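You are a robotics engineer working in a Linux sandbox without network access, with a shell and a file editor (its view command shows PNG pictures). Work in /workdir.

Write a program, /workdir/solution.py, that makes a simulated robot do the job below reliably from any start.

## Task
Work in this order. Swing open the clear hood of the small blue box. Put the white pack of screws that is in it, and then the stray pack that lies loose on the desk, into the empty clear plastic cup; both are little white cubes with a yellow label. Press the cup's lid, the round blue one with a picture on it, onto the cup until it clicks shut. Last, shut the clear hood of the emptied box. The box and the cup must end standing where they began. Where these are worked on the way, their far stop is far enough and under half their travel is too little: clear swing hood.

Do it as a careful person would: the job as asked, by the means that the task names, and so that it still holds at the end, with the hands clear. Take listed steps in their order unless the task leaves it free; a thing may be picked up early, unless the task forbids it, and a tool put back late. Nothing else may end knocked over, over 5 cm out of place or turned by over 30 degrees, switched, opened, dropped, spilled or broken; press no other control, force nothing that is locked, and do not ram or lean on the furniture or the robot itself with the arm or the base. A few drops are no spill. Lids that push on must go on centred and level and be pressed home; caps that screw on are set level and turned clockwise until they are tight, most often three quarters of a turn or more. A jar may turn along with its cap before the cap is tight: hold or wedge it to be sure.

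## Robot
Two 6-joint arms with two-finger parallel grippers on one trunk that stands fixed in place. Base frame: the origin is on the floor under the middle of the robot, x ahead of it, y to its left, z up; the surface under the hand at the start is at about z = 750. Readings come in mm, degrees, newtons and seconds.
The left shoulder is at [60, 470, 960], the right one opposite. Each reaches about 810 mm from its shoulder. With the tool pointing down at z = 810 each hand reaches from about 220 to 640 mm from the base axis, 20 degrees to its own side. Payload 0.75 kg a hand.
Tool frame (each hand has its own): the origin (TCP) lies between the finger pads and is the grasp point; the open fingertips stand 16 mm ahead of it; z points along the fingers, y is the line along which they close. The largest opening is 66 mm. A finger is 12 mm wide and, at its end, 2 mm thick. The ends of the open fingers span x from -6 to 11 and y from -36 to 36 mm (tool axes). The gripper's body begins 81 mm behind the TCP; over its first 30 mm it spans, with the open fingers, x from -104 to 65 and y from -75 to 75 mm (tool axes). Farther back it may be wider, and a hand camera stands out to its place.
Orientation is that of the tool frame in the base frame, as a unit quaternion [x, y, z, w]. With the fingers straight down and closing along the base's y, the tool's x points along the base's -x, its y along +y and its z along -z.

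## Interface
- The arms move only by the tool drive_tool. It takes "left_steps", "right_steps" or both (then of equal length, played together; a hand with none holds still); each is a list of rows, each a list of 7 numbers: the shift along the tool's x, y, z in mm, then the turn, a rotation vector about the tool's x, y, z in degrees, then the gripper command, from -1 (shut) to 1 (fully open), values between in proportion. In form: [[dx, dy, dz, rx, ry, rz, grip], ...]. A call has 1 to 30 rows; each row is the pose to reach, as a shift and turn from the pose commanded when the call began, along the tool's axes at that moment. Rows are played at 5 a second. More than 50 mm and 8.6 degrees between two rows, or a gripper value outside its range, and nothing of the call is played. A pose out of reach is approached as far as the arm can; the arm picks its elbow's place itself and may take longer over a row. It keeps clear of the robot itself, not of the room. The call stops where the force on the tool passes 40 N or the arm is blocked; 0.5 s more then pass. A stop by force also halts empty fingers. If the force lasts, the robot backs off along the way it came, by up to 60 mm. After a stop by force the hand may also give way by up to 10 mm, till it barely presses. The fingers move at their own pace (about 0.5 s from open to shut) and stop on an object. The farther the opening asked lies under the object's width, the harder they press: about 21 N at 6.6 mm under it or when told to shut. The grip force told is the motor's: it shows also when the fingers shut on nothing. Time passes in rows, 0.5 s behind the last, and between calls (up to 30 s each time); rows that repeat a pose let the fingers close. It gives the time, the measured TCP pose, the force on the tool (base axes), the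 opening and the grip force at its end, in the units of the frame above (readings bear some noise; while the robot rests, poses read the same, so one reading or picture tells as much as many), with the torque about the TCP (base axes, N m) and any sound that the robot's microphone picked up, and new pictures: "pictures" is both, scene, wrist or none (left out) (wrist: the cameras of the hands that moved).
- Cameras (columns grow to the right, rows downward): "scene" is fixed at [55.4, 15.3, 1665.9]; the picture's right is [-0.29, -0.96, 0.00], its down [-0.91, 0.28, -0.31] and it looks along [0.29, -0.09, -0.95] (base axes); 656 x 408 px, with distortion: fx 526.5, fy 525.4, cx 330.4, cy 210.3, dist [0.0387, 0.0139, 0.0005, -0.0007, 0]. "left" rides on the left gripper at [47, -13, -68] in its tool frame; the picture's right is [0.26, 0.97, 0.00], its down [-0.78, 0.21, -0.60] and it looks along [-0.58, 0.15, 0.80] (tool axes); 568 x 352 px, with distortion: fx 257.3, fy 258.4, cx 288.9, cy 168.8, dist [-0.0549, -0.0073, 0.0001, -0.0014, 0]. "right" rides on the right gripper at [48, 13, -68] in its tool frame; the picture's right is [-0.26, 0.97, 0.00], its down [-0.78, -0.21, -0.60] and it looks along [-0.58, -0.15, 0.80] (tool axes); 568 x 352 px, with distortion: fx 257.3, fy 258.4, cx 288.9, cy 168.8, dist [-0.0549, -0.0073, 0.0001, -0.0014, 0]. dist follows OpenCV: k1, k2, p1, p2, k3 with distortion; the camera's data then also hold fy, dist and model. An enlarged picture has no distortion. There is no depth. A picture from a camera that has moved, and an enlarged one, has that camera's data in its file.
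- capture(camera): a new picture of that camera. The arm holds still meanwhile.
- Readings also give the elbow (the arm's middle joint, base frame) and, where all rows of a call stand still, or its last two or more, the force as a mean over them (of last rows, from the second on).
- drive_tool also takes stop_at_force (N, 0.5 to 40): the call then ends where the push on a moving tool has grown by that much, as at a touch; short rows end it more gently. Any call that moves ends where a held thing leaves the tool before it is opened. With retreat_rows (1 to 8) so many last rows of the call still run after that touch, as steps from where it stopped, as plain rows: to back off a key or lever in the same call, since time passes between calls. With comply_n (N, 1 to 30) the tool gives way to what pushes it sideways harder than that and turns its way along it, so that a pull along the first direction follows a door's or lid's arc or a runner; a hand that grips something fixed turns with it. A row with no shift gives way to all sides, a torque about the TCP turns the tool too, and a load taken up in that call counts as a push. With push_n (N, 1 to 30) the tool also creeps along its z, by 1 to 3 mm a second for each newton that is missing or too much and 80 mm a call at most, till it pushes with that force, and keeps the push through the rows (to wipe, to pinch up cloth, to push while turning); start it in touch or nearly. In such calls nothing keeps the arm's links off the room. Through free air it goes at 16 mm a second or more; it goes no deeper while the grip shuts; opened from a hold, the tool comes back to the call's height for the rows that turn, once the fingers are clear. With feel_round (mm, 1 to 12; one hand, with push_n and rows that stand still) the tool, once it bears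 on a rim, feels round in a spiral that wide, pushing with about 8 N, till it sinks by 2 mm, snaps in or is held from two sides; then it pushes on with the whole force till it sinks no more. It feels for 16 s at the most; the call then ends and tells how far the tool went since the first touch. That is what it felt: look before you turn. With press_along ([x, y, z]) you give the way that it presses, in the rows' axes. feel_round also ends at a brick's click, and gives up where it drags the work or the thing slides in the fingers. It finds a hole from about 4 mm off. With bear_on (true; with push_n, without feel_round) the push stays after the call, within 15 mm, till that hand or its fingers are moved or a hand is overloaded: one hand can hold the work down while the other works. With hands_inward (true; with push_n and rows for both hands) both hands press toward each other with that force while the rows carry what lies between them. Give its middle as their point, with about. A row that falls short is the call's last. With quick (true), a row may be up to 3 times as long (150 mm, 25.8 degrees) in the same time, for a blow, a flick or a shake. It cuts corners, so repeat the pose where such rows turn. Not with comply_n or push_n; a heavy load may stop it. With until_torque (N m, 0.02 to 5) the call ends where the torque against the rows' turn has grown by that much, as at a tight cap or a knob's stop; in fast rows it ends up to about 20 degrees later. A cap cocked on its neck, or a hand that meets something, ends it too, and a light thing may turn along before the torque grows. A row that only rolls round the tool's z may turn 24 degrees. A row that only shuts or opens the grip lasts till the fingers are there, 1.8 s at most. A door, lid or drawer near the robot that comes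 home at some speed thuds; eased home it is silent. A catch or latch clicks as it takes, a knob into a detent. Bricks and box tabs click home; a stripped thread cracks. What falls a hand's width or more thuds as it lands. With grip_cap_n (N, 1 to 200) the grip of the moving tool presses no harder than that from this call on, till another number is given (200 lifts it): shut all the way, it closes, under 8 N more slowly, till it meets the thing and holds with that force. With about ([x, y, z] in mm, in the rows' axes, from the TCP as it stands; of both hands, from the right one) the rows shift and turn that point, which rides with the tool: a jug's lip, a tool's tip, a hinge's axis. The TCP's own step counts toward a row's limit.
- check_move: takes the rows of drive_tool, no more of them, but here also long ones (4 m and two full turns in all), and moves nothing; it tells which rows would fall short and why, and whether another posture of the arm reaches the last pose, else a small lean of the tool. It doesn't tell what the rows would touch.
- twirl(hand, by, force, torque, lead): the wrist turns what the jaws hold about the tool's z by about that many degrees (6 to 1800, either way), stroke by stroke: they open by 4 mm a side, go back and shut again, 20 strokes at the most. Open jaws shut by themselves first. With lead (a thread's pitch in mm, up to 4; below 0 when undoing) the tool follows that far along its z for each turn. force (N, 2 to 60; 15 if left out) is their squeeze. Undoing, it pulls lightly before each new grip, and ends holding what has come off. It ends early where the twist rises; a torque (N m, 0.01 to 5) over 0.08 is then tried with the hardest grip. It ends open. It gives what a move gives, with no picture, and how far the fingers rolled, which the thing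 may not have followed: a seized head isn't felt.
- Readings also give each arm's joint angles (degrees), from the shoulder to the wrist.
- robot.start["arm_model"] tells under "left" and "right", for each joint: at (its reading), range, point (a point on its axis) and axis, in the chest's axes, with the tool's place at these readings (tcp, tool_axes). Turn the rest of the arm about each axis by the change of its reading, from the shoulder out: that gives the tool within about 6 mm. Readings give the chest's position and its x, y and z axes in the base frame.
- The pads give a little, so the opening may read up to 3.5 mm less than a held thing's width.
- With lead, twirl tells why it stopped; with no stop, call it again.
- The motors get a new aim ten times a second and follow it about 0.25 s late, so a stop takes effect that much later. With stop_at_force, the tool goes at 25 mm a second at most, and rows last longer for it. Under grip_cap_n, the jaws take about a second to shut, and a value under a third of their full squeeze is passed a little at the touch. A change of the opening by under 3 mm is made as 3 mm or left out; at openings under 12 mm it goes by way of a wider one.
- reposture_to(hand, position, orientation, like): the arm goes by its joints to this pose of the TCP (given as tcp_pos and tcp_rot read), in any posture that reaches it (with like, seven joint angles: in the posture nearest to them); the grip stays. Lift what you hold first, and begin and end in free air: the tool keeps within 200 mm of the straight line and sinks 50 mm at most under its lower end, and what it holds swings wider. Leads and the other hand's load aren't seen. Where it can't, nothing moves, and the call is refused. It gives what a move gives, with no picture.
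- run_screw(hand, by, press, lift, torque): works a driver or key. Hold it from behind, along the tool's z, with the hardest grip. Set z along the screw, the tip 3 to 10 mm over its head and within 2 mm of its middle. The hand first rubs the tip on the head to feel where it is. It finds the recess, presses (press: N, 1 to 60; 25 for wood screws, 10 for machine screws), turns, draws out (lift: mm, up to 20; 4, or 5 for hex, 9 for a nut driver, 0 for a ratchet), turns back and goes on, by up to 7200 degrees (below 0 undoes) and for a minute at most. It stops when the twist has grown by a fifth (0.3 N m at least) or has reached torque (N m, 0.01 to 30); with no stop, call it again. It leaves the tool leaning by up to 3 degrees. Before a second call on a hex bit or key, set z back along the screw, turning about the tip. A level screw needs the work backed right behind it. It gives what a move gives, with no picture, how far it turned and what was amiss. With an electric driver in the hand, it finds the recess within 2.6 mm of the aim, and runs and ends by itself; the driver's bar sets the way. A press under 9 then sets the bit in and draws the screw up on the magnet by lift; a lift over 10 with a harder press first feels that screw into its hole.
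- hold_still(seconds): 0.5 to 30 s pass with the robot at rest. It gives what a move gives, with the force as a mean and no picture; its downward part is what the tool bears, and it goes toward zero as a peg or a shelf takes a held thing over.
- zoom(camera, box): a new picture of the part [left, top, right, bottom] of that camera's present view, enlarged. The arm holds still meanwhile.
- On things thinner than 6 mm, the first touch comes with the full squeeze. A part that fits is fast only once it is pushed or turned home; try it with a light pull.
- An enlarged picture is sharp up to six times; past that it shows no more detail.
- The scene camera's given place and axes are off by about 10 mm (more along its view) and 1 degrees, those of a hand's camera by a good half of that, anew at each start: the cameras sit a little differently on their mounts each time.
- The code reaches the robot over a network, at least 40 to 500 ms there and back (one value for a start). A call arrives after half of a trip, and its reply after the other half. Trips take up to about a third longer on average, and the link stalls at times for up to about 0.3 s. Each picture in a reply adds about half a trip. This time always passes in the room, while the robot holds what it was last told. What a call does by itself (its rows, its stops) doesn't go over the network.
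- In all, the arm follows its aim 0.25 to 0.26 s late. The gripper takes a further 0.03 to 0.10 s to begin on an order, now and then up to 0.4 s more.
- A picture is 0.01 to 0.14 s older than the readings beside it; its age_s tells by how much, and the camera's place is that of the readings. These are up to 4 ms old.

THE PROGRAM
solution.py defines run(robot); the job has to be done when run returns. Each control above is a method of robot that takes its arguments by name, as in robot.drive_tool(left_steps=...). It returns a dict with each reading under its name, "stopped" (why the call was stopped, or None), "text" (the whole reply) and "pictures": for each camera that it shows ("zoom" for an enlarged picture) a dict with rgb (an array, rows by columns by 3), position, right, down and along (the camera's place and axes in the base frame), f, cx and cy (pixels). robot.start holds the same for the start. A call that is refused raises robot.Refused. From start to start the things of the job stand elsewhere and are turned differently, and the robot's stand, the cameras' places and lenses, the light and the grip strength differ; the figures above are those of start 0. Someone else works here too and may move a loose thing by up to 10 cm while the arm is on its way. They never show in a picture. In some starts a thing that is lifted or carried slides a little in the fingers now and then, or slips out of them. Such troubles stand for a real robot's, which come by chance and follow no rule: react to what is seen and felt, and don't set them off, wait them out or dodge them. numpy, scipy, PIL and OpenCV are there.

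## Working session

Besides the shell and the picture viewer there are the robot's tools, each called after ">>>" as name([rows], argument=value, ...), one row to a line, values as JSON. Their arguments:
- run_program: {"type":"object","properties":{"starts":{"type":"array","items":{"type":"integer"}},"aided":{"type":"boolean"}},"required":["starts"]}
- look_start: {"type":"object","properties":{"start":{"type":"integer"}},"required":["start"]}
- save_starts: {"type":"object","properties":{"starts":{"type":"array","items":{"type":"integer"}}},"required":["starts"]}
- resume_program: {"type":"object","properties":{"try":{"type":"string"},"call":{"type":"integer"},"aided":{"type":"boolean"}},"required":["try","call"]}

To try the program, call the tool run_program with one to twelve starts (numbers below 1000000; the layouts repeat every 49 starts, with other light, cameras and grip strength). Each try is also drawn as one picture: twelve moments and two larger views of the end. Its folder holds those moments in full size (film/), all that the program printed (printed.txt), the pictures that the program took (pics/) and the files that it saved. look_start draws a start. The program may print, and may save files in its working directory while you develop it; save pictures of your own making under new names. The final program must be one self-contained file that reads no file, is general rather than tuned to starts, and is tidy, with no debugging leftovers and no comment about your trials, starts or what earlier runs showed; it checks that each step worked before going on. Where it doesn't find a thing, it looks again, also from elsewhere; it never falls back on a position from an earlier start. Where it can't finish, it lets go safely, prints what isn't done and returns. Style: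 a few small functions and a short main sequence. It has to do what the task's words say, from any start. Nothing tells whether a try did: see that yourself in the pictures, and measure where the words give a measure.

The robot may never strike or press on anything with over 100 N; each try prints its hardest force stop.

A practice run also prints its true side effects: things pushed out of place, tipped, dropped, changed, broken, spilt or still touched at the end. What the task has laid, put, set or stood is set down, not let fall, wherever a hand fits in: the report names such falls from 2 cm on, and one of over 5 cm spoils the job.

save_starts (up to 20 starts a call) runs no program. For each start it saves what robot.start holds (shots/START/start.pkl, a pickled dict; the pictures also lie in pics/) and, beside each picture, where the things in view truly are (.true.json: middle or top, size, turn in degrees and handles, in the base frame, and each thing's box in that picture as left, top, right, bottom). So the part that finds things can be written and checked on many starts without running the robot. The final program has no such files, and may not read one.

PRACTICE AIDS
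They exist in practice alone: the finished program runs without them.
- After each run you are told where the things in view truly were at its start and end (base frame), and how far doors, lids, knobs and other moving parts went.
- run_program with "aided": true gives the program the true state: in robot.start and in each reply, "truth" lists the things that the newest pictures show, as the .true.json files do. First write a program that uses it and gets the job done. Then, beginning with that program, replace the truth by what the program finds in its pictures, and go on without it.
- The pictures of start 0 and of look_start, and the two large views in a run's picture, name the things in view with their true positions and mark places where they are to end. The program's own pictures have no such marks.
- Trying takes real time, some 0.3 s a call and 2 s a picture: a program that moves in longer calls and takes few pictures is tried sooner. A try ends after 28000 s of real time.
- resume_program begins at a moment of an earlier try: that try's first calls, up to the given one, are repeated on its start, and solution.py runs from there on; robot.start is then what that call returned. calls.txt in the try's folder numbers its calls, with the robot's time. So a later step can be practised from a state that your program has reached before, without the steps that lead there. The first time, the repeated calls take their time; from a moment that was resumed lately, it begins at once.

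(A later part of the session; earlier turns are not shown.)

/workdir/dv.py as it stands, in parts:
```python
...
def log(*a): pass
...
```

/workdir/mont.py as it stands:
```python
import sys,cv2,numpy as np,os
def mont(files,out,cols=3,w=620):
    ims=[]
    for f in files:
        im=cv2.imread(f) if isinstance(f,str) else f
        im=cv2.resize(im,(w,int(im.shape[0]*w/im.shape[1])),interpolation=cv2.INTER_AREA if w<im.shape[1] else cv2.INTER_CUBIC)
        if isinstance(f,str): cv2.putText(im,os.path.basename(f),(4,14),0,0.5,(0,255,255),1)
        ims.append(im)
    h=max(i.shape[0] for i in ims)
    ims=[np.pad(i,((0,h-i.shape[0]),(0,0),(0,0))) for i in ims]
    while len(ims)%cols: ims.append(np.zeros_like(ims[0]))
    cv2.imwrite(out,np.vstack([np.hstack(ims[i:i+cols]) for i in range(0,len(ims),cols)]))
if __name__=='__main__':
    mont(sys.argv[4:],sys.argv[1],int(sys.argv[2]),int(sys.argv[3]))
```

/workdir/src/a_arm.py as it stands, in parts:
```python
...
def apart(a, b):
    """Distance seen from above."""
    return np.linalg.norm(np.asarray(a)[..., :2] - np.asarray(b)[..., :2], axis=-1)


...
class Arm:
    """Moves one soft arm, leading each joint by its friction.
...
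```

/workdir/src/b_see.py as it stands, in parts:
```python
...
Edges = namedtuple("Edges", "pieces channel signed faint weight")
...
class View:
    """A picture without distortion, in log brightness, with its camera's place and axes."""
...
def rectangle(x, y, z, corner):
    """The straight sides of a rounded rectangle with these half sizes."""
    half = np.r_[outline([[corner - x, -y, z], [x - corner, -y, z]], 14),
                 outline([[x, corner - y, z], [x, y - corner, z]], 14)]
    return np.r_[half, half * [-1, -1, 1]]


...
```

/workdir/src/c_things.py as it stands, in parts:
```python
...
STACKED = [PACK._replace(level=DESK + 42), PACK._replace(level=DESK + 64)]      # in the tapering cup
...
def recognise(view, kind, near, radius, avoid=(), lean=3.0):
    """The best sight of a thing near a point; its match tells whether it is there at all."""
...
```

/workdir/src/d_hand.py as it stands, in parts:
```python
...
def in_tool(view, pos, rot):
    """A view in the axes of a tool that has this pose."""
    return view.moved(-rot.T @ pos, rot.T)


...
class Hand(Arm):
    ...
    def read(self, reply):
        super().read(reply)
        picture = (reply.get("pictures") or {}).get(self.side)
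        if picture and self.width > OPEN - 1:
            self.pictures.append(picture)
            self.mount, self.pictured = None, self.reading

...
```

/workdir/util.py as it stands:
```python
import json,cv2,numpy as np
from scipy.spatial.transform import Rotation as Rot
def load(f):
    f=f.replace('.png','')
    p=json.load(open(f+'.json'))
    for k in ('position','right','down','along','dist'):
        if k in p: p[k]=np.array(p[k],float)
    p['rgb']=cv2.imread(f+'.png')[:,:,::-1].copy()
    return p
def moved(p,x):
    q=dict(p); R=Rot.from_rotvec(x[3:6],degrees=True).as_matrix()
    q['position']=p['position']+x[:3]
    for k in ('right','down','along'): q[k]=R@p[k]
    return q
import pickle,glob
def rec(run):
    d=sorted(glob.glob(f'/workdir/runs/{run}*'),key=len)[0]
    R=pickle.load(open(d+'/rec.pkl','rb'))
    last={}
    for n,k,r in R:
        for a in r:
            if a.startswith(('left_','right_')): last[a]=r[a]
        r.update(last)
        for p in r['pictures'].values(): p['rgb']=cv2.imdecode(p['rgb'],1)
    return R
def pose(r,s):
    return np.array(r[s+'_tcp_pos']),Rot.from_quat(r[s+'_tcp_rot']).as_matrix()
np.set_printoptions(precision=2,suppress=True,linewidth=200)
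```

```bash
cd /workdir; cat src/d_hand.py src/x_util.py src/dev.py; cat au.py simall.sh g.sh lg.sh sh.py
```

```text
# ---------------------------------------------------------------- hands

def hull(opening):
    """Points on the outside of a hand, from between its fingertips, in the tool's axes."""
    fingers = [(x, way * (opening / 2 + y), 16 - back) for back in range(0, 97, 8) for way in (1, -1)
               for x in (8.2 + 0.21 * back, max(-1.7 - 0.35 * back, -29)) for y in (0, min(1.5 + 0.41 * back, 24))]
    camera = product((38, 55), range(-26, 27, 13), [-64])
    body = [(x, y, z) for x in np.linspace(-104, 65, 14) for z in (-81, -130)
            for y in np.linspace(-1, 1, 11) * np.interp(x, (-104, -26, 26, 65), (26, 75, 75, 30))]
    wrist = product((-45, 0, 45), (-45, 0, 45), range(-150, -251, -25))
    return np.array([*fingers, *camera, *body, *wrist]) - TIP


def clearance(points, things):
    """How far these points keep from the arms' stand and the things, each taken as a round or square column."""
    gaps = [(points[..., ::2] - MOUNT).max(-1).min()]
    for thing in things:
        kind, beyond = thing.kind, np.abs((points - thing.pos) @ thing.rot)[..., :2] - thing.kind.square
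        beside = np.linalg.norm(np.maximum(beyond, 0), axis=-1) + kind.square - kind.width / 2
        gaps.append(np.maximum(beside, points[..., 2] - kind.top).min())
    return min(gaps)


def in_tool(view, pos, rot):
    """A view in the axes of a tool that has this pose."""
    return view.moved(-rot.T @ pos, rot.T)


# What a hand holds: its name, its place in the tool's axes, and the hand's pitch when it took it.
Load = namedtuple("Load", "name offset pitch")


class Hand(Arm):
    """An arm with its camera. Its own fingers tell it how the camera sits, and the things how the joints do."""

    def __init__(self, robot, side):
        self.pictures, self.mount = [], None
        self.seen, self.last, self.clues = {}, None, []
        super().__init__(robot, side)
        self.camera = in_tool(View(robot.start["pictures"][side]), *self.reading)

    def read(self, reply):
        super().read(reply)
        picture = (reply.get("pictures") or {}).get(self.side)
        if picture and self.width > OPEN - 1:
            self.pictures.append(picture)
            self.mount, self.pictured = None, self.reading

    def grip(self, opening, force=200):
        self.last = None
        return super().grip(opening, force)

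    def in_room(self, view):
        """A view given in the tool's axes, from where the camera truly is."""
        if self.mount is None:
            blend = np.mean([picture["rgb"] for picture in self.pictures], 0)
            fingers = in_tool(View({**self.pictures[-1], "rgb": blend}), *self.pictured)
            self.mount = max((snap(fingers, finger_model, vec(*shift), np.eye(3), [6, 6, 6, .4, .4, .4], 12)
                              for shift in product((-9, 0, 9), (-9, 0, 9), (-7, 7))), key=lambda sight: sight.match)
            log(self.side, 'mount', len(self.pictures), self.mount.pos, self.mount.match) #DBG
        return in_tool(view, self.mount.pos, self.mount.rot).moved(self.pos, self.rot)

    def look(self, point, radius):
        box = self.in_room(self.camera).window(point, radius)
        picture = self.robot.zoom(camera=self.side, box=box)["pictures"]["zoom"]
        return self.in_room(in_tool(View(picture), *self.reading))

    def learn(self, sight):
        """Fit the joints' offsets to all sights so far: things stand upright at a known height, and stay put.

        A sight is kept as a matrix that gives the thing's place and tilt from the offsets and a 1.
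        """
        kind, turning = sight.kind, self.jacobian[3:]
        slope = np.r_[self.jacobian[:3] + np.cross(np.radians(turning.T), sight.pos - self.pos).T, turning[:2]]
        tilt = np.degrees(np.cross(UP, sight.rot[:, 2]))[:2]
        form = np.c_[slope, np.r_[sight.pos - kind.level * UP, tilt] - slope @ self.offsets]
        self.clues += list(form[2:] / [[1.5], [kind.lean], [kind.lean]])
        if self.last is kind:
            drift = (form - self.seen[kind.name])[:2]
            if np.linalg.norm(drift @ np.r_[self.offsets, 1]) < 3 + np.linalg.norm(drift[:, :6] * PLAY):
                self.clues += list(drift / 0.8)
        self.seen[kind.name], self.last = form, kind
        before, clues = self.rot, np.r_[self.clues, np.eye(6, 7) / PLAY[:, None]]
        self.offsets = least_squares(lambda offsets: clues @ np.r_[offsets, 1], self.offsets, loss="soft_l1").x
        self.locate()
        return sight._replace(pos=self.recall(kind), rot=turn([0, 0, heading(self.rot @ before.T @ sight.rot[:, 0])]))

    def recall(self, kind):
        """Where this hand saw such a thing last, by all that it knows now."""
        return at_height(self.seen[kind.name] @ np.r_[self.offsets, 1], kind.level)

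    def sight(self, thing, radius=20):
        """Where a thing is now, if it is near where it was; less of it shows past a load, or right at the fingers."""
        sight = recognise(self.look(thing.pos, thing.kind.radius + radius), thing.kind, thing.pos, radius)
        log(self.side, 'sight', sight.kind.name, sight.pos, turn_of(sight.rot), sight.extra, sight.match) #DBG
        if sight.match < thing.kind.least * (0.7 if self.load or radius <= 10 else 1):
            return None
        sight = self.learn(sight)
        log('   ->', sight.pos, 'off', self.offsets, TRUTH(self.robot, sight)) #DBG
        return sight

    def travel(self, pos, rot):
        """Go up, across and down to near a pose; to and from its parking place the arm swings round drawn in."""
        watch = {"pictures": "wrist"} if len(self.pictures) < 7 else {}
        if apart(self.pos, pos) > 40 or np.linalg.norm(turn_of(rot @ self.rot.T)) > 30:
            if self.pos[2] < CRUISE - 10:
                self.move(self.drawn_in(at_height(self.pos, CRUISE), self.rot))
            near, far = sorted((self.pos, pos), key=lambda point: apart(point, self.shoulder))
            if apart(near, self.shoulder) < 280 and abs(self.bearing(far) - self.bearing(near)) > 15:
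                corner = self.shoulder + 290 * unit(at_height(far - self.shoulder, 0)) + 50 * UP
                self.swing(corner, attitude(self.bearing(far)), **watch)
            self.swing(self.drawn_in(at_height(pos, max(pos[2], CRUISE)), rot), rot, **watch)
        self.move(self.drawn_in(pos, rot), rot, 30)

    def park(self):
        """Take the hand aside, out of the scene camera's and the other arm's way."""
        place = self.shoulder + (vec(200, -30, 80) if self.side == "left" else vec(220, -130, 80))
        if np.linalg.norm(self.pos - place) > 20:
            self.travel(place, attitude(self.bearing(place)))


def _truth(robot):
    T = {}
    for n, k, r in _REC:
        for t in r.get('truth') or []:
            nm = t['name']
            T.setdefault(nm, {})
        for nm in {t['name'] for t in r.get('truth') or []}:
            T[nm] = [t for t in r['truth'] if t['name'] == nm]
    return T
def TRUTH(robot, s):
    nm = {'pack': 'sealed pack of screws', 'cup': 'clear water cup', 'lid': 'blue cup lid', 'shut cup': 'blue cup lid', 'box': 'clear swing hood'}[s.kind.name]
    L = _truth(robot).get(nm)
    if not L: return ''
    t = min(L, key=lambda t: apart(t.get('pivot', t['centre']), s.pos))
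    return 'TRUE err %s %s' % (np.round((s.pos - t.get('pivot', t['centre']))[:2], 1), t.get('now', ''))
def STATE(robot):
    if 'truth' not in robot.start: return ''
    r = _REC[-1][2]
    return [(t['name'].split()[-1], *((t['now'], t['pivot']) if 'now' in t else (t['centre'], t['tilt']))) for t in r.get('truth') or [] if any(w in t['name'] for w in ('hood', 'pack', 'cup')) and 'box' not in t['name']]
def LOOK(job, hand, p):
    hand.look(p, 60)
    log('LOOK', STATE(job.robot))


# ---- practice wrapper
import pickle as _pickle, io as _io, traceback as _tb, builtins as _bi
_run = run
_REC = []
_LOG = _io.StringIO()
def log(*a):
    with np.printoptions(precision=1, suppress=True, linewidth=200):
        _bi.print('[%d]' % (len(_REC) - 1), *[round(float(x), 2) if isinstance(x, (float, np.floating)) else x for x in a], file=_LOG)
def _pack(r):
    r = dict(r)
    r['pictures'] = {c: {**p, 'rgb': cv2.imencode('.png', np.ascontiguousarray(p['rgb']), [cv2.IMWRITE_PNG_COMPRESSION, 1])[1]} for c, p in (r.get('pictures') or {}).items()}
    return r
class _Proxy:
    def __init__(s, robot):
        s._r = robot; s.start = robot.start; s.Refused = robot.Refused
        _REC.append(('start', {}, robot.start))
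    def __getattr__(s, n):
        f = getattr(s._r, n)
        def g(**kw):
            r = f(**kw); _REC.append((n, kw, {**r, 'pictures': {c: dict(p) for c, p in (r.get('pictures') or {}).items()}}))
            if r.get('stopped'): log('STOPPED', r['stopped'])
            for l in r['text'].split('\n'):
                if 'sound' in l or 'heard' in l: log('SOUND', l)
            return r
        return g
def run(robot):
    try:
        _run(_Proxy(robot))
    except Exception:
        print(_tb.format_exc()[-700:])
    finally:
        _pickle.dump([(n, k, _pack(r)) for n, k, r in _REC], open('rec.pkl', 'wb'))
        open('log.txt', 'w').write(_LOG.getvalue())
"""audit of aided runs: python au.py 031"""
import sys,glob,re,pickle,os,numpy as np
for d in sorted(sum((glob.glob(f'/workdir/runs/{p}*') for p in sys.argv[1:]),[])):
    R=pickle.load(open(d+'/rec.pkl','rb')); log=open(d+'/log.txt').read()
    lift=0; tilt={}; last={}; first={}; ev=[]
    for i,(n,k,r) in enumerate(R):
        for t in r.get('truth') or []:
            nm=t['name']
            if nm=='blue swing-hood box': lift=max(lift,t['centre'][2]-772)
            if nm in('blue swing-hood box','clear water cup','white talc bottle','large water bottle','blue cup lid'):
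                tilt[nm]=max(tilt.get(nm,0),t.get('tilt',0)); last[nm]=t; first.setdefault(nm,t)
        s=re.search(r'heard:(.*)',r['text'])
        if s: ev.append(f"{i}:"+' '.join(re.findall('click|snap|thud|crack|knock|[a-z]{5,}',s[1])[:2]))
        if r.get('stopped') and 'left the tool' not in r['stopped']: ev.append(f"{i}:STOP")
    off={k.split()[-1] if 'bottle' not in k else k.split()[1]:int(np.linalg.norm(np.subtract(last[k]['centre'],first[k]['centre'])[:2])) for k in last if 'lid' not in k}
    errs=[]
    for m in re.finditer(r'\] lid (\[[^\]]*\]).*',log):
        c=re.search(r"'cup', \[([^\]]*)\]",m[0]); l=re.search(r"'lid', \[([^\]]*)\], (\d+)",m[0])
        if c and l: errs.append((np.subtract(eval(l[1]),eval(c[1])).astype(int).tolist(),int(l[2])))
    pr=re.findall(r'\] press (\d+)',log)
    print(os.path.basename(d),'lift',lift,'tilt',{k.split()[-1] if 'bottle' not in k else k.split()[1]:v for k,v in tilt.items() if v>1},'off',{k:v for k,v in off.items() if v>1},'lid',errs,'press',pr[-1:],ev,re.findall(r'\[(\d+)\] TROUBLE ([^\[]*)',log))
#!/bin/bash
cd /workdir; (python sim.py $(seq 0 2 48) > v/s0.txt 2>&1 & python sim.py 1 3 $(seq 7 2 47) > v/s1.txt 2>&1; wait); cat v/s0.txt v/s1.txt | sort -n | sed 's/rows [0-9]* //; s/Done\. //; s/l:pack\[[^]]*\] //; s/\. */ /g' | grep -vE '^[0-9]+ \| $' | cut -c1-200
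#!/bin/bash
# g.sh rundir regex from to width
grep -E "$2" /workdir/runs/$1/log.txt | awk -v a=${3:-0} -v b=${4:-9999} '{i=substr($1,2)+0; if(i>=a&&i<=b)print}' | sed 's/np.float64//g; s/\(\.[0-9][0-9]\)[0-9]*/\1/g; s/  */ /g; s/\[ /[/g; s/\.0\([],]\)/\1/g; s/TRUE err/e/' | cut -c1-${5:-130}
#!/bin/bash
# lg.sh run pattern width
for d in /workdir/runs/$1*; do echo "== $(basename $d)"; grep -E "$2" $d/log.txt | sed 's/np.float64//g; s/\(\.[0-9][0-9]\)[0-9]*/\1/g; s/  */ /g; s/\[ /[/g; s/\.0\([],]\)/\1/g' | cut -c1-${3:-160}; done
import sys
from dv import *
# sh.py run out cols width idx...
R=rec(sys.argv[1]); ims=[]
for i in sys.argv[5:]:
    r=R[int(i)][2]
    for c,p in r['pictures'].items():
        im=np.clip(255*(p['rgb'][...,::-1]/255.)**0.7,0,255).astype(np.uint8).copy(); cv2.putText(im,i,(5,25),0,1,(0,255,255),2); ims.append(im)
mont(ims,sys.argv[2],int(sys.argv[3]),int(sys.argv[4]))
```

```bash
cd /workdir; ./lg.sh 03[123] incup 60 | paste - - - | cut -c1-200; cat dv.py; cat ed.py
```

```text
== 031_start1	[149] incup 0.68 0.26 [('hood', 71.7, [470, 22, 788]), ('scr	[177] incup 0.31 0.74 [('hood', 71.7, [470, 22, 788]), ('scr
== 031_start14	[123] incup 0.72 0.52 [('hood', 72, [511, 23, 788]), ('screw	[148] incup 0.4 0.68 [('hood', 72, [511, 23, 788]), ('screws
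== 031_start15	[162] incup 0.7 0.25 [('hood', 72, [465, 75, 788]), ('screws	[186] incup 0.66 0.81 [('hood', 72, [465, 75, 788]), ('screw
== 031_start22	[167] incup 0.59 0.15 [('hood', 72, [496, 75, 788]), ('screw	[191] incup 0.38 0.61 [('hood', 72, [496, 75, 788]), ('screw
== 031_start27	[142] incup 0.73 0.56 [('hood', 72, [459, 76, 788]), ('screw	[166] incup 0.55 0.75 [('hood', 72, [459, 76, 788]), ('screw
== 032_start3	[115] incup 0.56 0.39 [('hood', 72, [564, 175, 788]), ('scre	[141] incup 0.4 0.57 [('hood', 72, [564, 175, 788]), ('screw
== 032_start31	[171] incup 0.78 0.58 [('hood', 72, [467, 121, 788]), ('scre	[215] incup 0.42 0.75 [('hood', 72, [467, 121, 788]), ('scre
== 032_start33	[135] incup 0.66 0.44 [('hood', 71.9, [516, 121, 788]), ('sc	[159] incup 0.32 0.77 [('hood', 71.9, [516, 121, 788]), ('sc
== 032_start36	[206] incup 0.67 0.22 [('hood', 72, [498, 74, 788]), ('screw	[251] incup 0.55 0.79 [('hood', 72, [498, 74, 788]), ('screw
== 032_start44	== 032_start6	[143] incup 0.66 0.45 [('hood', 71.8, [468, 121, 788]), ('sc
[167] incup 0.42 0.76 [('hood', 71.8, [468, 121, 788]), ('sc	== 033_start17	[117] incup 0.67 0.17 [('hood', 72, [564, 173, 788]), ('scre
[144] incup 0.46 0.6 [('hood', 72, [564, 173, 788]), ('screw	== 033_start21	[159] incup 0.32 0.24 [('hood', 71.9, [521, 18, 788]), ('scr
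[187] incup 0.5 0.34 [('hood', 71.9, [521, 18, 788]), ('scre	== 033_start30	[133] incup 0.59 0.36 [('hood', 72, [500, 33, 788]), ('screw
[159] incup 0.65 0.82 [('hood', 72, [500, 33, 788]), ('screw	== 033_start32	[162] incup 0.57 0.3 [('hood', 72, [457, 125, 788]), ('screw
[190] incup 0.29 0.71 [('hood', 72, [457, 125, 788]), ('scre	== 033_start35	[162] incup 0.7 0.29 [('hood', 72, [469, 25, 788]), ('screws
[188] incup 0.42 0.78 [('hood', 72, [469, 25, 788]), ('screw	== 033_start41	[142] incup 0.72 0.28 [('hood', 72, [514, 126, 788]), ('scre
[170] incup 0.35 0.79 [('hood', 72, [514, 126, 788]), ('scre	== 033_start44	[199] incup 0.67 0.47 [('hood', 71.9, [513, 75, 788]), ('scr
[227] incup 0.39 0.7 [('hood', 71.9, [513, 75, 788]), ('scre	== 033_start48	[152] incup 0.73 0.29 [('hood', 72, [406, 123, 788]), ('scre
[176] incup 0.65 0.83 [('hood', 72, [406, 123, 788]), ('scre		
import sys,os,copy,time
from util import *
from mont import mont
def log(*a): pass
for f in ('a_arm','b_see','c_things'):
    if os.path.exists(f'/workdir/src/{f}.py'): exec(open(f'/workdir/src/{f}.py').read())
def tr(r,name): return [t for t in r['truth'] if t['name']==name]
def draw(pic,v,feats,scale=1.5,gain=1.4):
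    im=np.clip((np.exp(v.light[...,::-1])-12)*gain,0,255).astype(np.uint8)
    im=cv2.resize(im,None,fx=scale,fy=scale,interpolation=cv2.INTER_CUBIC)
    for f in feats:
        P=f[1] if isinstance(f,tuple) else f
        for p in v.pixel(P.reshape(-1,2,3)).mean(1):
            if np.isfinite(p).all() and abs(p).max()<5000: cv2.circle(im,(int(round((p[0]+.5)*scale-.5)),int(round((p[1]+.5)*scale-.5))),1,(0,0,255),-1)
    return im
def show(v,model,s,scale=1.5,gain=1.2): 
    return draw(0,v,[e.pieces@s.rot.T+s.pos for e in model((v.place-s.pos)@s.rot,*s.extra)],scale,gain)
def toolview(r,c):
    v=View(r['pictures'][c]);t,R=pose(r,c); v.place=R.T@(v.place-t); v.axes=v.axes@R; return v
def calib(R,c):
    P=[r for n,k,r in R if c in r['pictures'] and r[c+'_width']>65]
    pic=dict(P[0]['pictures'][c]); pic['rgb']=np.mean([r['pictures'][c]['rgb'] for r in P],0).astype(np.float32)
    t,o=pose(P[0],c); v=View(pic).moved(-o.T@t,o.T)
    S=[snap(v,finger_model,vec(x,y,z),np.eye(3),[6,6,6,.4,.4,.4],12) for x in (-8,0,8) for y in (-8,0,8) for z in (-7,7)]
    return max(S,key=lambda s:s.match)
def cview(r,c,m,key='zoom'):
    t,o=pose(r,c)
    return View(r['pictures'][key]).moved(-o.T@t,o.T).moved(-m.rot.T@m.pos,m.rot.T).moved(t,o)
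def sub(path, old, new):
    s=open(path).read(); assert s.count(old)==1,(path,s.count(old),old[:60]); open(path,'w').write(s.replace(old,new))
def func(path, name, new):
    """replace a top-level function"""
    import re
    s=open(path).read(); m=re.search(r'^def %s\(.*?(?=\n\n\n|\Z)'%name, s, re.S|re.M); assert m,name
    open(path,'w').write(s[:m.start()]+new.strip('\n')+('\n' if m.end()==len(s) else '')+s[m.end():])
J='/workdir/src/e_job.py'; C='/workdir/src/c_things.py'; H='/workdir/src/d_hand.py'; A='/workdir/src/a_arm.py'; B='/workdir/src/b_see.py'
```

```bash
cd /workdir; python sh.py 033_start21 v/a.png 2 450 159 187; ./g.sh 033_start21 "incup|sight|->" 140 190 220
```

```text
[140] right sight pack [344. 60.9 769.4] [-1.9 0.1 13.6] [] 0.8
[140] -> [342.6 62.6 771.5] off [-0. -0.3 1. 1.1 -1.9 -5.4] e [0.6 -5.4] 
[142] right sight pack [343.5 63.2 771.2] [-1.7 -1.8 15.1] [] 0.76
[142] -> [344. 63.7 771.5] off [0. -0.4 1.3 1. -2.4 -3. ] e [2. -4.3] 
[145] right grip 0 16 -> 25.2 14.2
[150] right sight cup [495. -134.7 837.9] [-0.4 0.8 0. ] [] 0.49
[150] -> [495.3 -134.7 839.5] off [0. -0.5 1.4 1. -2.5 -2.8] e [1.3 -2.7] 
[152] right sight cup [495.8 -133.6 838.2] [-0.4 0.3 0. ] [] 0.55
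[152] -> [496. -132.9 839.5] off [0. -0.6 1.6 1.1 -2.8 -3.4] e [2. -0.9] 
[156] right grip 32.2 200 -> 32.2 0.1
[159] incup 0.32 0.24 [('hood', 71.9, [521, 18, 788]), ('screws', [495, -131, 782], 5), ('cup', [494, -132, 795], 0), ('screws', [373, -368, 761], 0), ('lid', [480, -300, 863], 0)]
[164] right sight pack [371.2 -371.2 772.3] [-3.8 -0.4 -9.3] [] 0.83
[164] -> [370.4 -371.5 771.5] off [-0. -0.7 1.8 1.1 -2.9 -3.2] e [-2.6 -3.5] 
[166] right sight pack [371. -370.2 770.2] [-2.4 -0.4 -9.4] [] 0.8
[166] -> [371.2 -369.6 771.5] off [0. -0.8 2. 1.3 -3.1 -3.6] e [-1.8 -1.6] 
[168] right sight pack [371.7 -368.9 768.8] [-1.1 -0.2 -8.9] [] 0.75
[168] -> [371.7 -368.7 771.5] off [0. -0.8 2. 1.4 -3.2 -3.7] e [-1.3 -0.7] 
[173] right grip 0 16 -> 25.2 13.8
[179] right sight cup [494.8 -132. 837.8] [-0.1 1. 0. ] [] 0.38
[179] -> [495. -132.1 839.5] off [0. -0.9 2.1 1.3 -3.2 -3.5] e [1. -0.1] 
[181] right sight cup [495.6 -131.8 837.4] [-1.2 -3.6 0.4] [] 0.42
[181] -> [495.4 -131.6 839.5] off [0. -1. 2.2 1.4 -3.3 -3.1] e [1.4 0.4] 
[184] right grip 32.2 200 -> 32.2 0.2
[187] incup 0.5 0.34 [('hood', 71.9, [521, 18, 788]), ('screws', [493, -131, 782], 5), ('cup', [493, -132, 795], 0), ('screws', [492, -131, 804], 5), ('lid', [480, -300, 863], 0)]
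[189] right sight cup [493.9 -131.9 838.5] [-0.2 0.9 0. ] [] 0.58
[189] -> [494.1 -131.9 839.5] off [0. -1. 2.2 1.4 -3.4 -3. ] e [1.1 0.1] 
```

View /workdir/v/a.png

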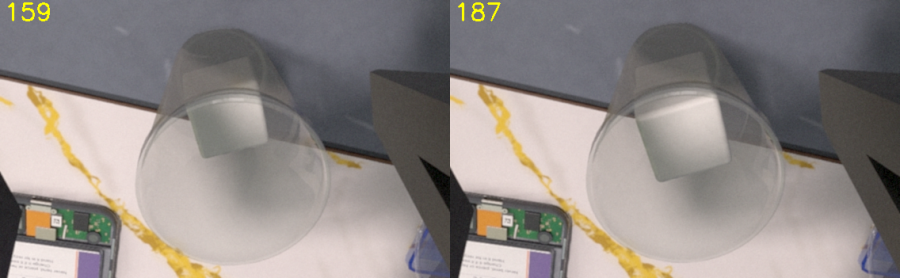

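```bash
cd /workdir; cat mkset.py; cat util.py; cat sim.py | head -80
```

```text
"""collect recorded hand views of a kind: python mkset.py box out.pkl runs..."""
import sys,re,glob,pickle
from dv import *
exec(open('/workdir/src/d_hand.py').read())
kind,out=sys.argv[1:3]; S=[]
num=lambda s: np.array([float(x) for x in s.split()])
for d in sorted(sum((glob.glob(f'/workdir/runs/{p}*') for p in sys.argv[3:]),[])):
    if not os.path.exists(d+'/rec.pkl'): continue
    name=d.split('/')[-1]; R=rec(name); L=open(d+'/log.txt').read().split('\n')
    class Rb: start=R[0][2]
    arms={c:Arm(Rb,c) for c in ('left','right')}; M={}; side=None
    for j,l in enumerate(L):
        m=re.match(r'\[(\d+)\] (\w+) mount \d+ \[([^\]]*)\]',l)
        if m: M[m[2]]=num(m[3])
        m=re.match(r'\[(\d+)\] (\w+) sight ([a-z ]+) \[([^\]]*)\].* (\S+)$',l)
        if m:
            i,side=int(m[1]),m[2]
            if m[3]==kind:
                r=R[i][2]; a=arms[side]; a.read(r)
                v=in_tool(in_tool(View(r['pictures']['zoom']),*a.reading),M[side],np.eye(3)).moved(a.pos,a.rot)
                pic=dict(r['pictures']['zoom']); pic['position']=v.place; pic['right'],pic['down'],pic['along']=v.axes
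                S.append(dict(run=name,i=i,pic=pic,near=num(m[4]),match=float(m[5]),truth=r.get('truth')))
        m=re.search(r'-> .* off \[([^\]]*)\]',l)
        if m: arms[side].offsets=num(m[1])
pickle.dump(S,open(out,'wb')); print(len(S))
import json,cv2,numpy as np
from scipy.spatial.transform import Rotation as Rot
def load(f):
    f=f.replace('.png','')
    p=json.load(open(f+'.json'))
    for k in ('position','right','down','along','dist'):
        if k in p: p[k]=np.array(p[k],float)
    p['rgb']=cv2.imread(f+'.png')[:,:,::-1].copy()
    return p
def moved(p,x):
    q=dict(p); R=Rot.from_rotvec(x[3:6],degrees=True).as_matrix()
    q['position']=p['position']+x[:3]
    for k in ('right','down','along'): q[k]=R@p[k]
    return q
import pickle,glob
def rec(run):
    d=sorted(glob.glob(f'/workdir/runs/{run}*'),key=len)[0]
    R=pickle.load(open(d+'/rec.pkl','rb'))
    last={}
    for n,k,r in R:
        for a in r:
            if a.startswith(('left_','right_')): last[a]=r[a]
        r.update(last)
        for p in r['pictures'].values(): p['rgb']=cv2.imdecode(p['rgb'],1)
    return R
def pose(r,s):
    return np.array(r[s+'_tcp_pos']),Rot.from_quat(r[s+'_tcp_rot']).as_matrix()
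np.set_printoptions(precision=2,suppress=True,linewidth=200)
"""Kinematic dry run of the whole job with true positions: reach, wrist singularity, clearances."""
import sys,pickle,time,traceback
from tab import truth
def log(*a): pass
def TRUTH(*a): return ''
def STATE(*a): return []
def LOOK(*a): pass
for f in ('a_arm','b_see','c_things','d_hand','e_job'): exec(open(f'/workdir/src/{f}.py').read())
np.set_printoptions(precision=0,suppress=True)
FRICTION={1:np.zeros(6),-1:np.zeros(6)}; STIFFNESS=1e9
class Rb:
    class Refused(Exception): pass
    def __init__(s,n):
        s.start=pickle.load(open(f'shots/{n}/start.pkl','rb')); s.r={k:v for k,v in s.start.items() if k.startswith(('left_','right_'))}
        s.arms={a:Arm(s,a) for a in ('left','right')}; s.notes={}; s.rows=0; s.heard=''
    def note(s,k,v):
        fr=[f.name for f in traceback.extract_stack() if f.name not in ('note','drive_tool','send','follow','move','<module>','run','attempt','<lambda>','one','wrap')]
        if v<s.notes.get(k,(1e9,))[0]: s.notes[k]=(v,'/'.join(fr[-3:]))
    def drive_tool(s,left_steps=None,right_steps=None,**k):
        side='left' if left_steps else 'right'; rows=np.array(left_steps or right_steps); a=s.arms[side]; p0,r0=a.pos,a.rot; pp,rr=p0,r0
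        hand=getattr(s.job,side); text=s.heard; s.heard=''
        for row in rows:
            p,r=p0+r0@row[:3],r0@turn(row[3:6]); s.rows+=1
            if np.linalg.norm(p-pp)>50 or np.linalg.norm(turn_of(r@rr.T))>8.6: raise s.Refused('step')
            pp,rr=p,r; q,_,miss=a.inverse(p,r,a.joints); s.note('jump',-np.abs(q-a.joints).max()); a.joints=q
            if miss>1: text+='out of reach'
            s.note('wrist',q[4]); s.note('elbow',q[2])
            w=33*(row[6]+1); pts=p+(hull(max(w,s.r[side+'_width']))+TIP)@r.T
            s.note('mount',clearance(pts,[])); s.note('desk',pts[:,2].min()-DESK)
            for n,t in s.W.items():
                if n=='bottle':
                    d=np.maximum(apart(pts,t.pos)-np.interp(pts[:,2],(980,1050),(43,17)),pts[:,2]-1068).min(); s.note(n,d)
                elif not(hand.load and hand.load.name==n) and not(n==s.focus or {n,s.focus}<={'box','pack'} or {n,s.focus}=={'lid','stand'}): s.note(n,clearance(pts,[t]))
        a.locate()
        w=33*(rows[-1][6]+1)
        if w==0 and 'grip_cap_n' in k: w=s.job.things[s.focus].kind.width-1
        elif w==0 and hand.load: w=s.r[side+'_width']
        s.r.update({side+'_tcp_pos':a.pos,side+'_tcp_rot':Rotation.from_matrix(a.rot).as_quat(),side+'_joint angles':np.insert(a.joints,2,0),side+'_width':w,side+'_contact_force':[0,0,0]})
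        if hand.load and hand.load.name in s.W: s.W[hand.load.name]=s.W[hand.load.name]._replace(pos=a.pos+a.rot@hand.load.offset)
        return {**s.r,'stopped':None,'text':text}
def S(k,p,yaw=0,e=()): return Sight(k,at_height(p,k.level),turn([0,0,yaw]),vec(*e),1)
def one(n,mod=None):
    rb=Rb(n); T=truth(n); b=T['clear swing hood']['pivot'] if 'clear swing hood' in T else [522,75,0]
    W=rb.W={'box':S(BOX,b,0,[0]),'lid':S(LID,[b[0]+7-49,b[1]-325]),'cup':S(CUP,T['clear water cup']['centre']),'stray':S(PACK,T['stray']['centre'],(T['stray']['yaw']+45)%90-45),'bottle':S(CUP,[b[0]+66,b[1]+204]),'pack':S(BOXED,[b[0]-5,b[1]])}
    if mod: mod(W)
    rb.focus=None; G=globals(); O={k:G[k] for k in ('Job','survey','twist_hood','roll_hood','press_lid','snap','release','put_in_cup','lay_lid','carry_cup','set_down','home_in','view_box','print') if k in G}; out=[]
    class J(Job):
        def __init__(s,r): super().__init__(r); rb.job=s
        def see(s,hand,name,radius=20):
            rb.focus=name; t=W[name]; t=t._replace(kind=s.things[name].kind,pos=at_height(t.pos,s.things[name].kind.level)); hand.seen[t.kind.name]=np.c_[np.zeros((5,6)),np.r_[t.pos,0,0]]
            v=hand.camera.moved(hand.pos,hand.rot); px=v.pixel(t.pos); rb.note('inview',min(px.min(),(v.size-px).min())/v.scale(t.pos)-t.kind.radius)
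            s.things[name]=t; return t
    def survey(job,v):
        job.things.update({k:W[k] for k in job.wanted}); view_box(job); job.see(overlook(job,W['cup'].pos),'cup')
    def tw(job,a,p):
        O['twist_hood'](job,a,p); W['box']=W['box']._replace(extra=vec(max(0,W['box'].extra[0]+a[0]-a[-1]))); job.left.clicked=a is SHUTTING
    def ro(job,a,b): O['roll_hood'](job,a,b); W['box']=W['box']._replace(extra=vec(np.clip(W['box'].extra[0]+b-a,3,72)))
    def pr(job): O['press_lid'](job); job.right.clicked=True
    def sn(view,model,pos,rot,*a): return Sight(None,pos,rot,(),1)
    def put(job,name): O['put_in_cup'](job,name); del W[name]
    def lay(job): W['stand']=W['lid']._replace(kind=STAND); O['lay_lid'](job); del W['lid']
    def cc(job,sp,h,r):
        p=W["cup"].pos; O["carry_cup"](job,sp,h,r); out.append("cup%d%s%.0f%s"%(apart(p,W["cup"].pos),h.side[0],abs(np.degrees(np.arcsin(r[2,0]))),"late" if job.left.clicked else "" if "lid" in W else "back"))
    def sd(job,hand):
        name=hand.load.name; O['set_down'](job,hand); W[name]=job.things[name]; out.append('%s:%s%s'%(hand.side[0],name,(W[name].pos-W['box'].pos)[:2]))
    def hi(job,hand,name,*a): rb.focus=name; return O['home_in'](job,hand,name,*a)
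    def vb(job): rb.focus='box'; return O['view_box'](job)
    G.update(Job=J,survey=survey,twist_hood=tw,roll_hood=ro,press_lid=pr,snap=sn,put_in_cup=put,lay_lid=lay,carry_cup=cc,set_down=sd,home_in=hi,view_box=vb,print=lambda *a:out.append(' '.join(map(str,a))))
    Hand.look=lambda *a:None; G['shows_in_cup']=lambda *a:True; G['recognise']=lambda v,k,p,*a:S(k,p)
    try: run(rb)
    finally: G.update(O); del G['print']
    lim={'jump':-15,'wrist':12,'elbow':42,'desk':1,'mount':4,'inview':-15,'bottle':25,'cup':3}
    return '%s %s rows %d | %s'%(n,' '.join(dict.fromkeys(out)),rb.rows,'; '.join('%s %.0f %s'%(k,*v) for k,v in rb.notes.items() if v[0]<lim.get(k,8)))
if __name__=='__main__':
    for n in [int(a) for a in sys.argv[1:]] or [s for s in range(49) if s!=5]: print(one(n),flush=True)
```

```bash
cd /workdir; cat > mkin.py <<'E'
"""views into the cup with the number of packs in it"""
import sys,re,glob,pickle
from dv import *
exec(open('/workdir/src/d_hand.py').read())
out=sys.argv[1]; S=[]
num=lambda s: np.array([float(x) for x in s.split()])
for d in sorted(sum((glob.glob(f'/workdir/runs/{p}*') for p in sys.argv[2:]),[])):
    if not os.path.exists(d+'/rec.pkl'): continue
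    name=d.split('/')[-1]; R=rec(name); L=open(d+'/log.txt').read().split('\n')
    class Rb: start=R[0][2]
    arms={c:Arm(Rb,c) for c in ('left','right')}; M={}; side=None; cup=None; what=None
    def add(i,side,tag,near):
        r=R[i][2]; a=arms[side]; a.read(r)
        v=in_tool(in_tool(View(r['pictures']['zoom']),*a.reading),M[side],np.eye(3)).moved(a.pos,a.rot)
        pic=dict(r['pictures']['zoom']); pic['position']=v.place; pic['right'],pic['down'],pic['along']=v.axes
        T=r.get('truth') or []
        n=sum(1 for t in T if 'pack' in t['name'] and apart(t['centre'],near)<15 and 770<t['centre'][2]<815)
        S.append(dict(run=name,i=i,pic=pic,near=near,tag=tag,n=n,truth=T,w=a.width))
    for j,l in enumerate(L):
        m=re.match(r'\[(\d+)\] (\w+) mount \d+ \[([^\]]*)\]',l)
        if m: M[m[2]]=num(m[3])
        m=re.match(r'\[(\d+)\] (\w+) sight ([a-z ]+) \[([^\]]*)\].* (\S+)$',l)
        if m: side,what=m[2],m[3]
        m=re.match(r'\[(\d+)\] +-> \[([^\]]*)\] off \[([^\]]*)\]',l)
        if m:
            arms[side].offsets=num(m[3])
            if what=='cup': cup=num(m[2]); add(int(m[1]),side,'sight',cup)
        m=re.match(r'\[(\d+)\] incup',l)
        if m: add(int(m[1]),'right','in',cup)
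pickle.dump(S,open(out,'wb')); print(len(S))
E
python mkin.py /tmp/in.pkl 030 031 032 033; python mkset.py pack /tmp/pack.pkl 030 031 032 033
cat > t13.py <<'E'
from dv import *
import pickle
S=pickle.load(open('/tmp/in.pkl','rb'))
def um(f): return lambda eye:[Edges(rectangle(12.85,12.85,0,3),"grey",False,f,1)]
rows=[]
for s in S:
    if s['tag']=='sight' and (s['w']<60 or s['pic']['position'][2]>1010): continue
    v=View(s['pic']); o=[]
    for M in (pack_model,um(0.06),um(0.03)):
        o+=[recognise(v,k._replace(models=[M]),s['near'],8,lean=8).match for k in STACKED]
    rows.append((s['n'],s['tag'],s['run'],s['i'],int(s['pic']['position'][2]),np.array(o)))
pickle.dump(rows,open('/tmp/rows.pkl','wb'))
for n in (0,1,2):
  for tag in ('in','sight'):
    A=np.array([r[-1] for r in rows if r[0]==n and r[1]==tag])
    if len(A):
        print(n,tag,len(A),'min',A.min(0),'max',A.max(0),'diff min',(A[:,1::2]-A[:,::2]).min(0),'max',(A[:,1::2]-A[:,::2]).max(0))
E
time python t13.py
```

```text
273
179
0 sight 56 min [0.08 0.06 0.09 0.11 0.12 0.11] max [0.33 0.37 0.46 0.42 0.57 0.52] diff min [-0.23 -0.17 -0.21] max [0.15 0.1  0.21]
1 in 22 min [0.32 0.15 0.33 0.23 0.42 0.3 ] max [0.78 0.75 0.86 0.87 0.91 0.95] diff min [-0.5  -0.48 -0.54] max [0.33 0.53 0.54]
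1 sight 3 min [0.66 0.21 0.76 0.24 0.82 0.29] max [0.8  0.64 0.91 0.75 0.96 0.94] diff min [-0.45 -0.52 -0.53] max [-0.16 -0.16 -0.03]
2 in 20 min [0.29 0.34 0.26 0.67 0.33 0.78] max [0.66 0.83 0.72 0.94 0.78 0.98] diff min [-0.16  0.18  0.17] max [0.49 0.6  0.63]
2 sight 42 min [0.39 0.74 0.31 0.85 0.34 0.93] max [0.73 0.84 0.87 0.96 0.94 0.99] diff min [0.08 0.07 0.03] max [0.42 0.57 0.62]
real	1m8.342s
user	1m7.784s
sys	0m0.166s
```

```bash
cd /workdir; python -c "
import pickle,numpy as np
np.set_printoptions(precision=2,suppress=True)
R=pickle.load(open('/tmp/rows.pkl','rb'))
for r in R:
    if r[0]==1: print(*r[:5],r[5][2:4])
for r in R:
    if r[0]==2 and r[1]=='in': print(*r[:5],r[5][2:4])
print(np.sort([r[5][2:4].max() for r in R if r[0]==0]))
"
```

```text
1 in 030_start11 143 968 [0.76 0.3 ]
1 in 030_start14 195 962 [0.75 0.33]
1 in 030_start46 145 972 [0.75 0.52]
1 in 031_start1 149 972 [0.77 0.53]
1 in 031_start14 123 965 [0.81 0.57]
1 in 031_start15 162 965 [0.81 0.34]
1 in 031_start22 167 966 [0.81 0.48]
1 in 031_start27 142 971 [0.81 0.56]
1 in 032_start3 115 952 [0.54 0.23]
1 in 032_start31 171 978 [0.86 0.59]
1 sight 032_start31 175 968 [0.9  0.66]
1 sight 032_start31 181 918 [0.76 0.24]
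1 sight 032_start31 191 968 [0.91 0.75]
1 in 032_start31 215 977 [0.33 0.87]
1 in 032_start33 135 967 [0.82 0.54]
1 in 032_start36 206 963 [0.74 0.28]
1 in 032_start6 143 963 [0.75 0.46]
1 in 033_start17 117 958 [0.73 0.25]
1 in 033_start21 159 968 [0.65 0.29]
1 in 033_start30 133 981 [0.69 0.49]
1 in 033_start32 162 980 [0.7  0.29]
1 in 033_start35 162 971 [0.83 0.34]
1 in 033_start41 142 972 [0.83 0.57]
1 in 033_start44 199 963 [0.77 0.37]
1 in 033_start48 152 960 [0.82 0.55]
2 in 030_start11 167 964 [0.53 0.94]
2 in 030_start14 220 965 [0.45 0.76]
2 in 030_start46 187 970 [0.7  0.89]
2 in 031_start1 177 971 [0.26 0.86]
2 in 031_start14 148 963 [0.4  0.77]
2 in 031_start15 186 964 [0.72 0.93]
2 in 031_start22 191 966 [0.46 0.67]
2 in 031_start27 166 970 [0.63 0.87]
2 in 032_start3 141 949 [0.36 0.74]
2 in 032_start33 159 966 [0.31 0.89]
2 in 032_start36 251 960 [0.56 0.88]
2 in 032_start6 167 961 [0.33 0.88]
2 in 033_start17 144 958 [0.54 0.75]
2 in 033_start21 187 966 [0.57 0.75]
2 in 033_start30 159 978 [0.7 0.9]
2 in 033_start32 190 980 [0.59 0.83]
2 in 033_start35 188 971 [0.4  0.85]
2 in 033_start41 170 970 [0.32 0.9 ]
2 in 033_start44 227 960 [0.31 0.8 ]
2 in 033_start48 176 959 [0.71 0.94]
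[0.14 0.15 0.16 0.16 0.16 0.16 0.17 0.18 0.18 0.19 0.19 0.2  0.2  0.2
 0.2  0.2  0.2  0.2  0.21 0.21 0.21 0.21 0.21 0.22 0.22 0.22 0.22 0.22
 0.22 0.24 0.24 0.26 0.28 0.29 0.29 0.32 0.33 0.33 0.34 0.36 0.36 0.36
 0.37 0.39 0.4  0.41 0.41 0.41 0.42 0.43 0.44 0.44 0.44 0.46 0.46 0.46]
```

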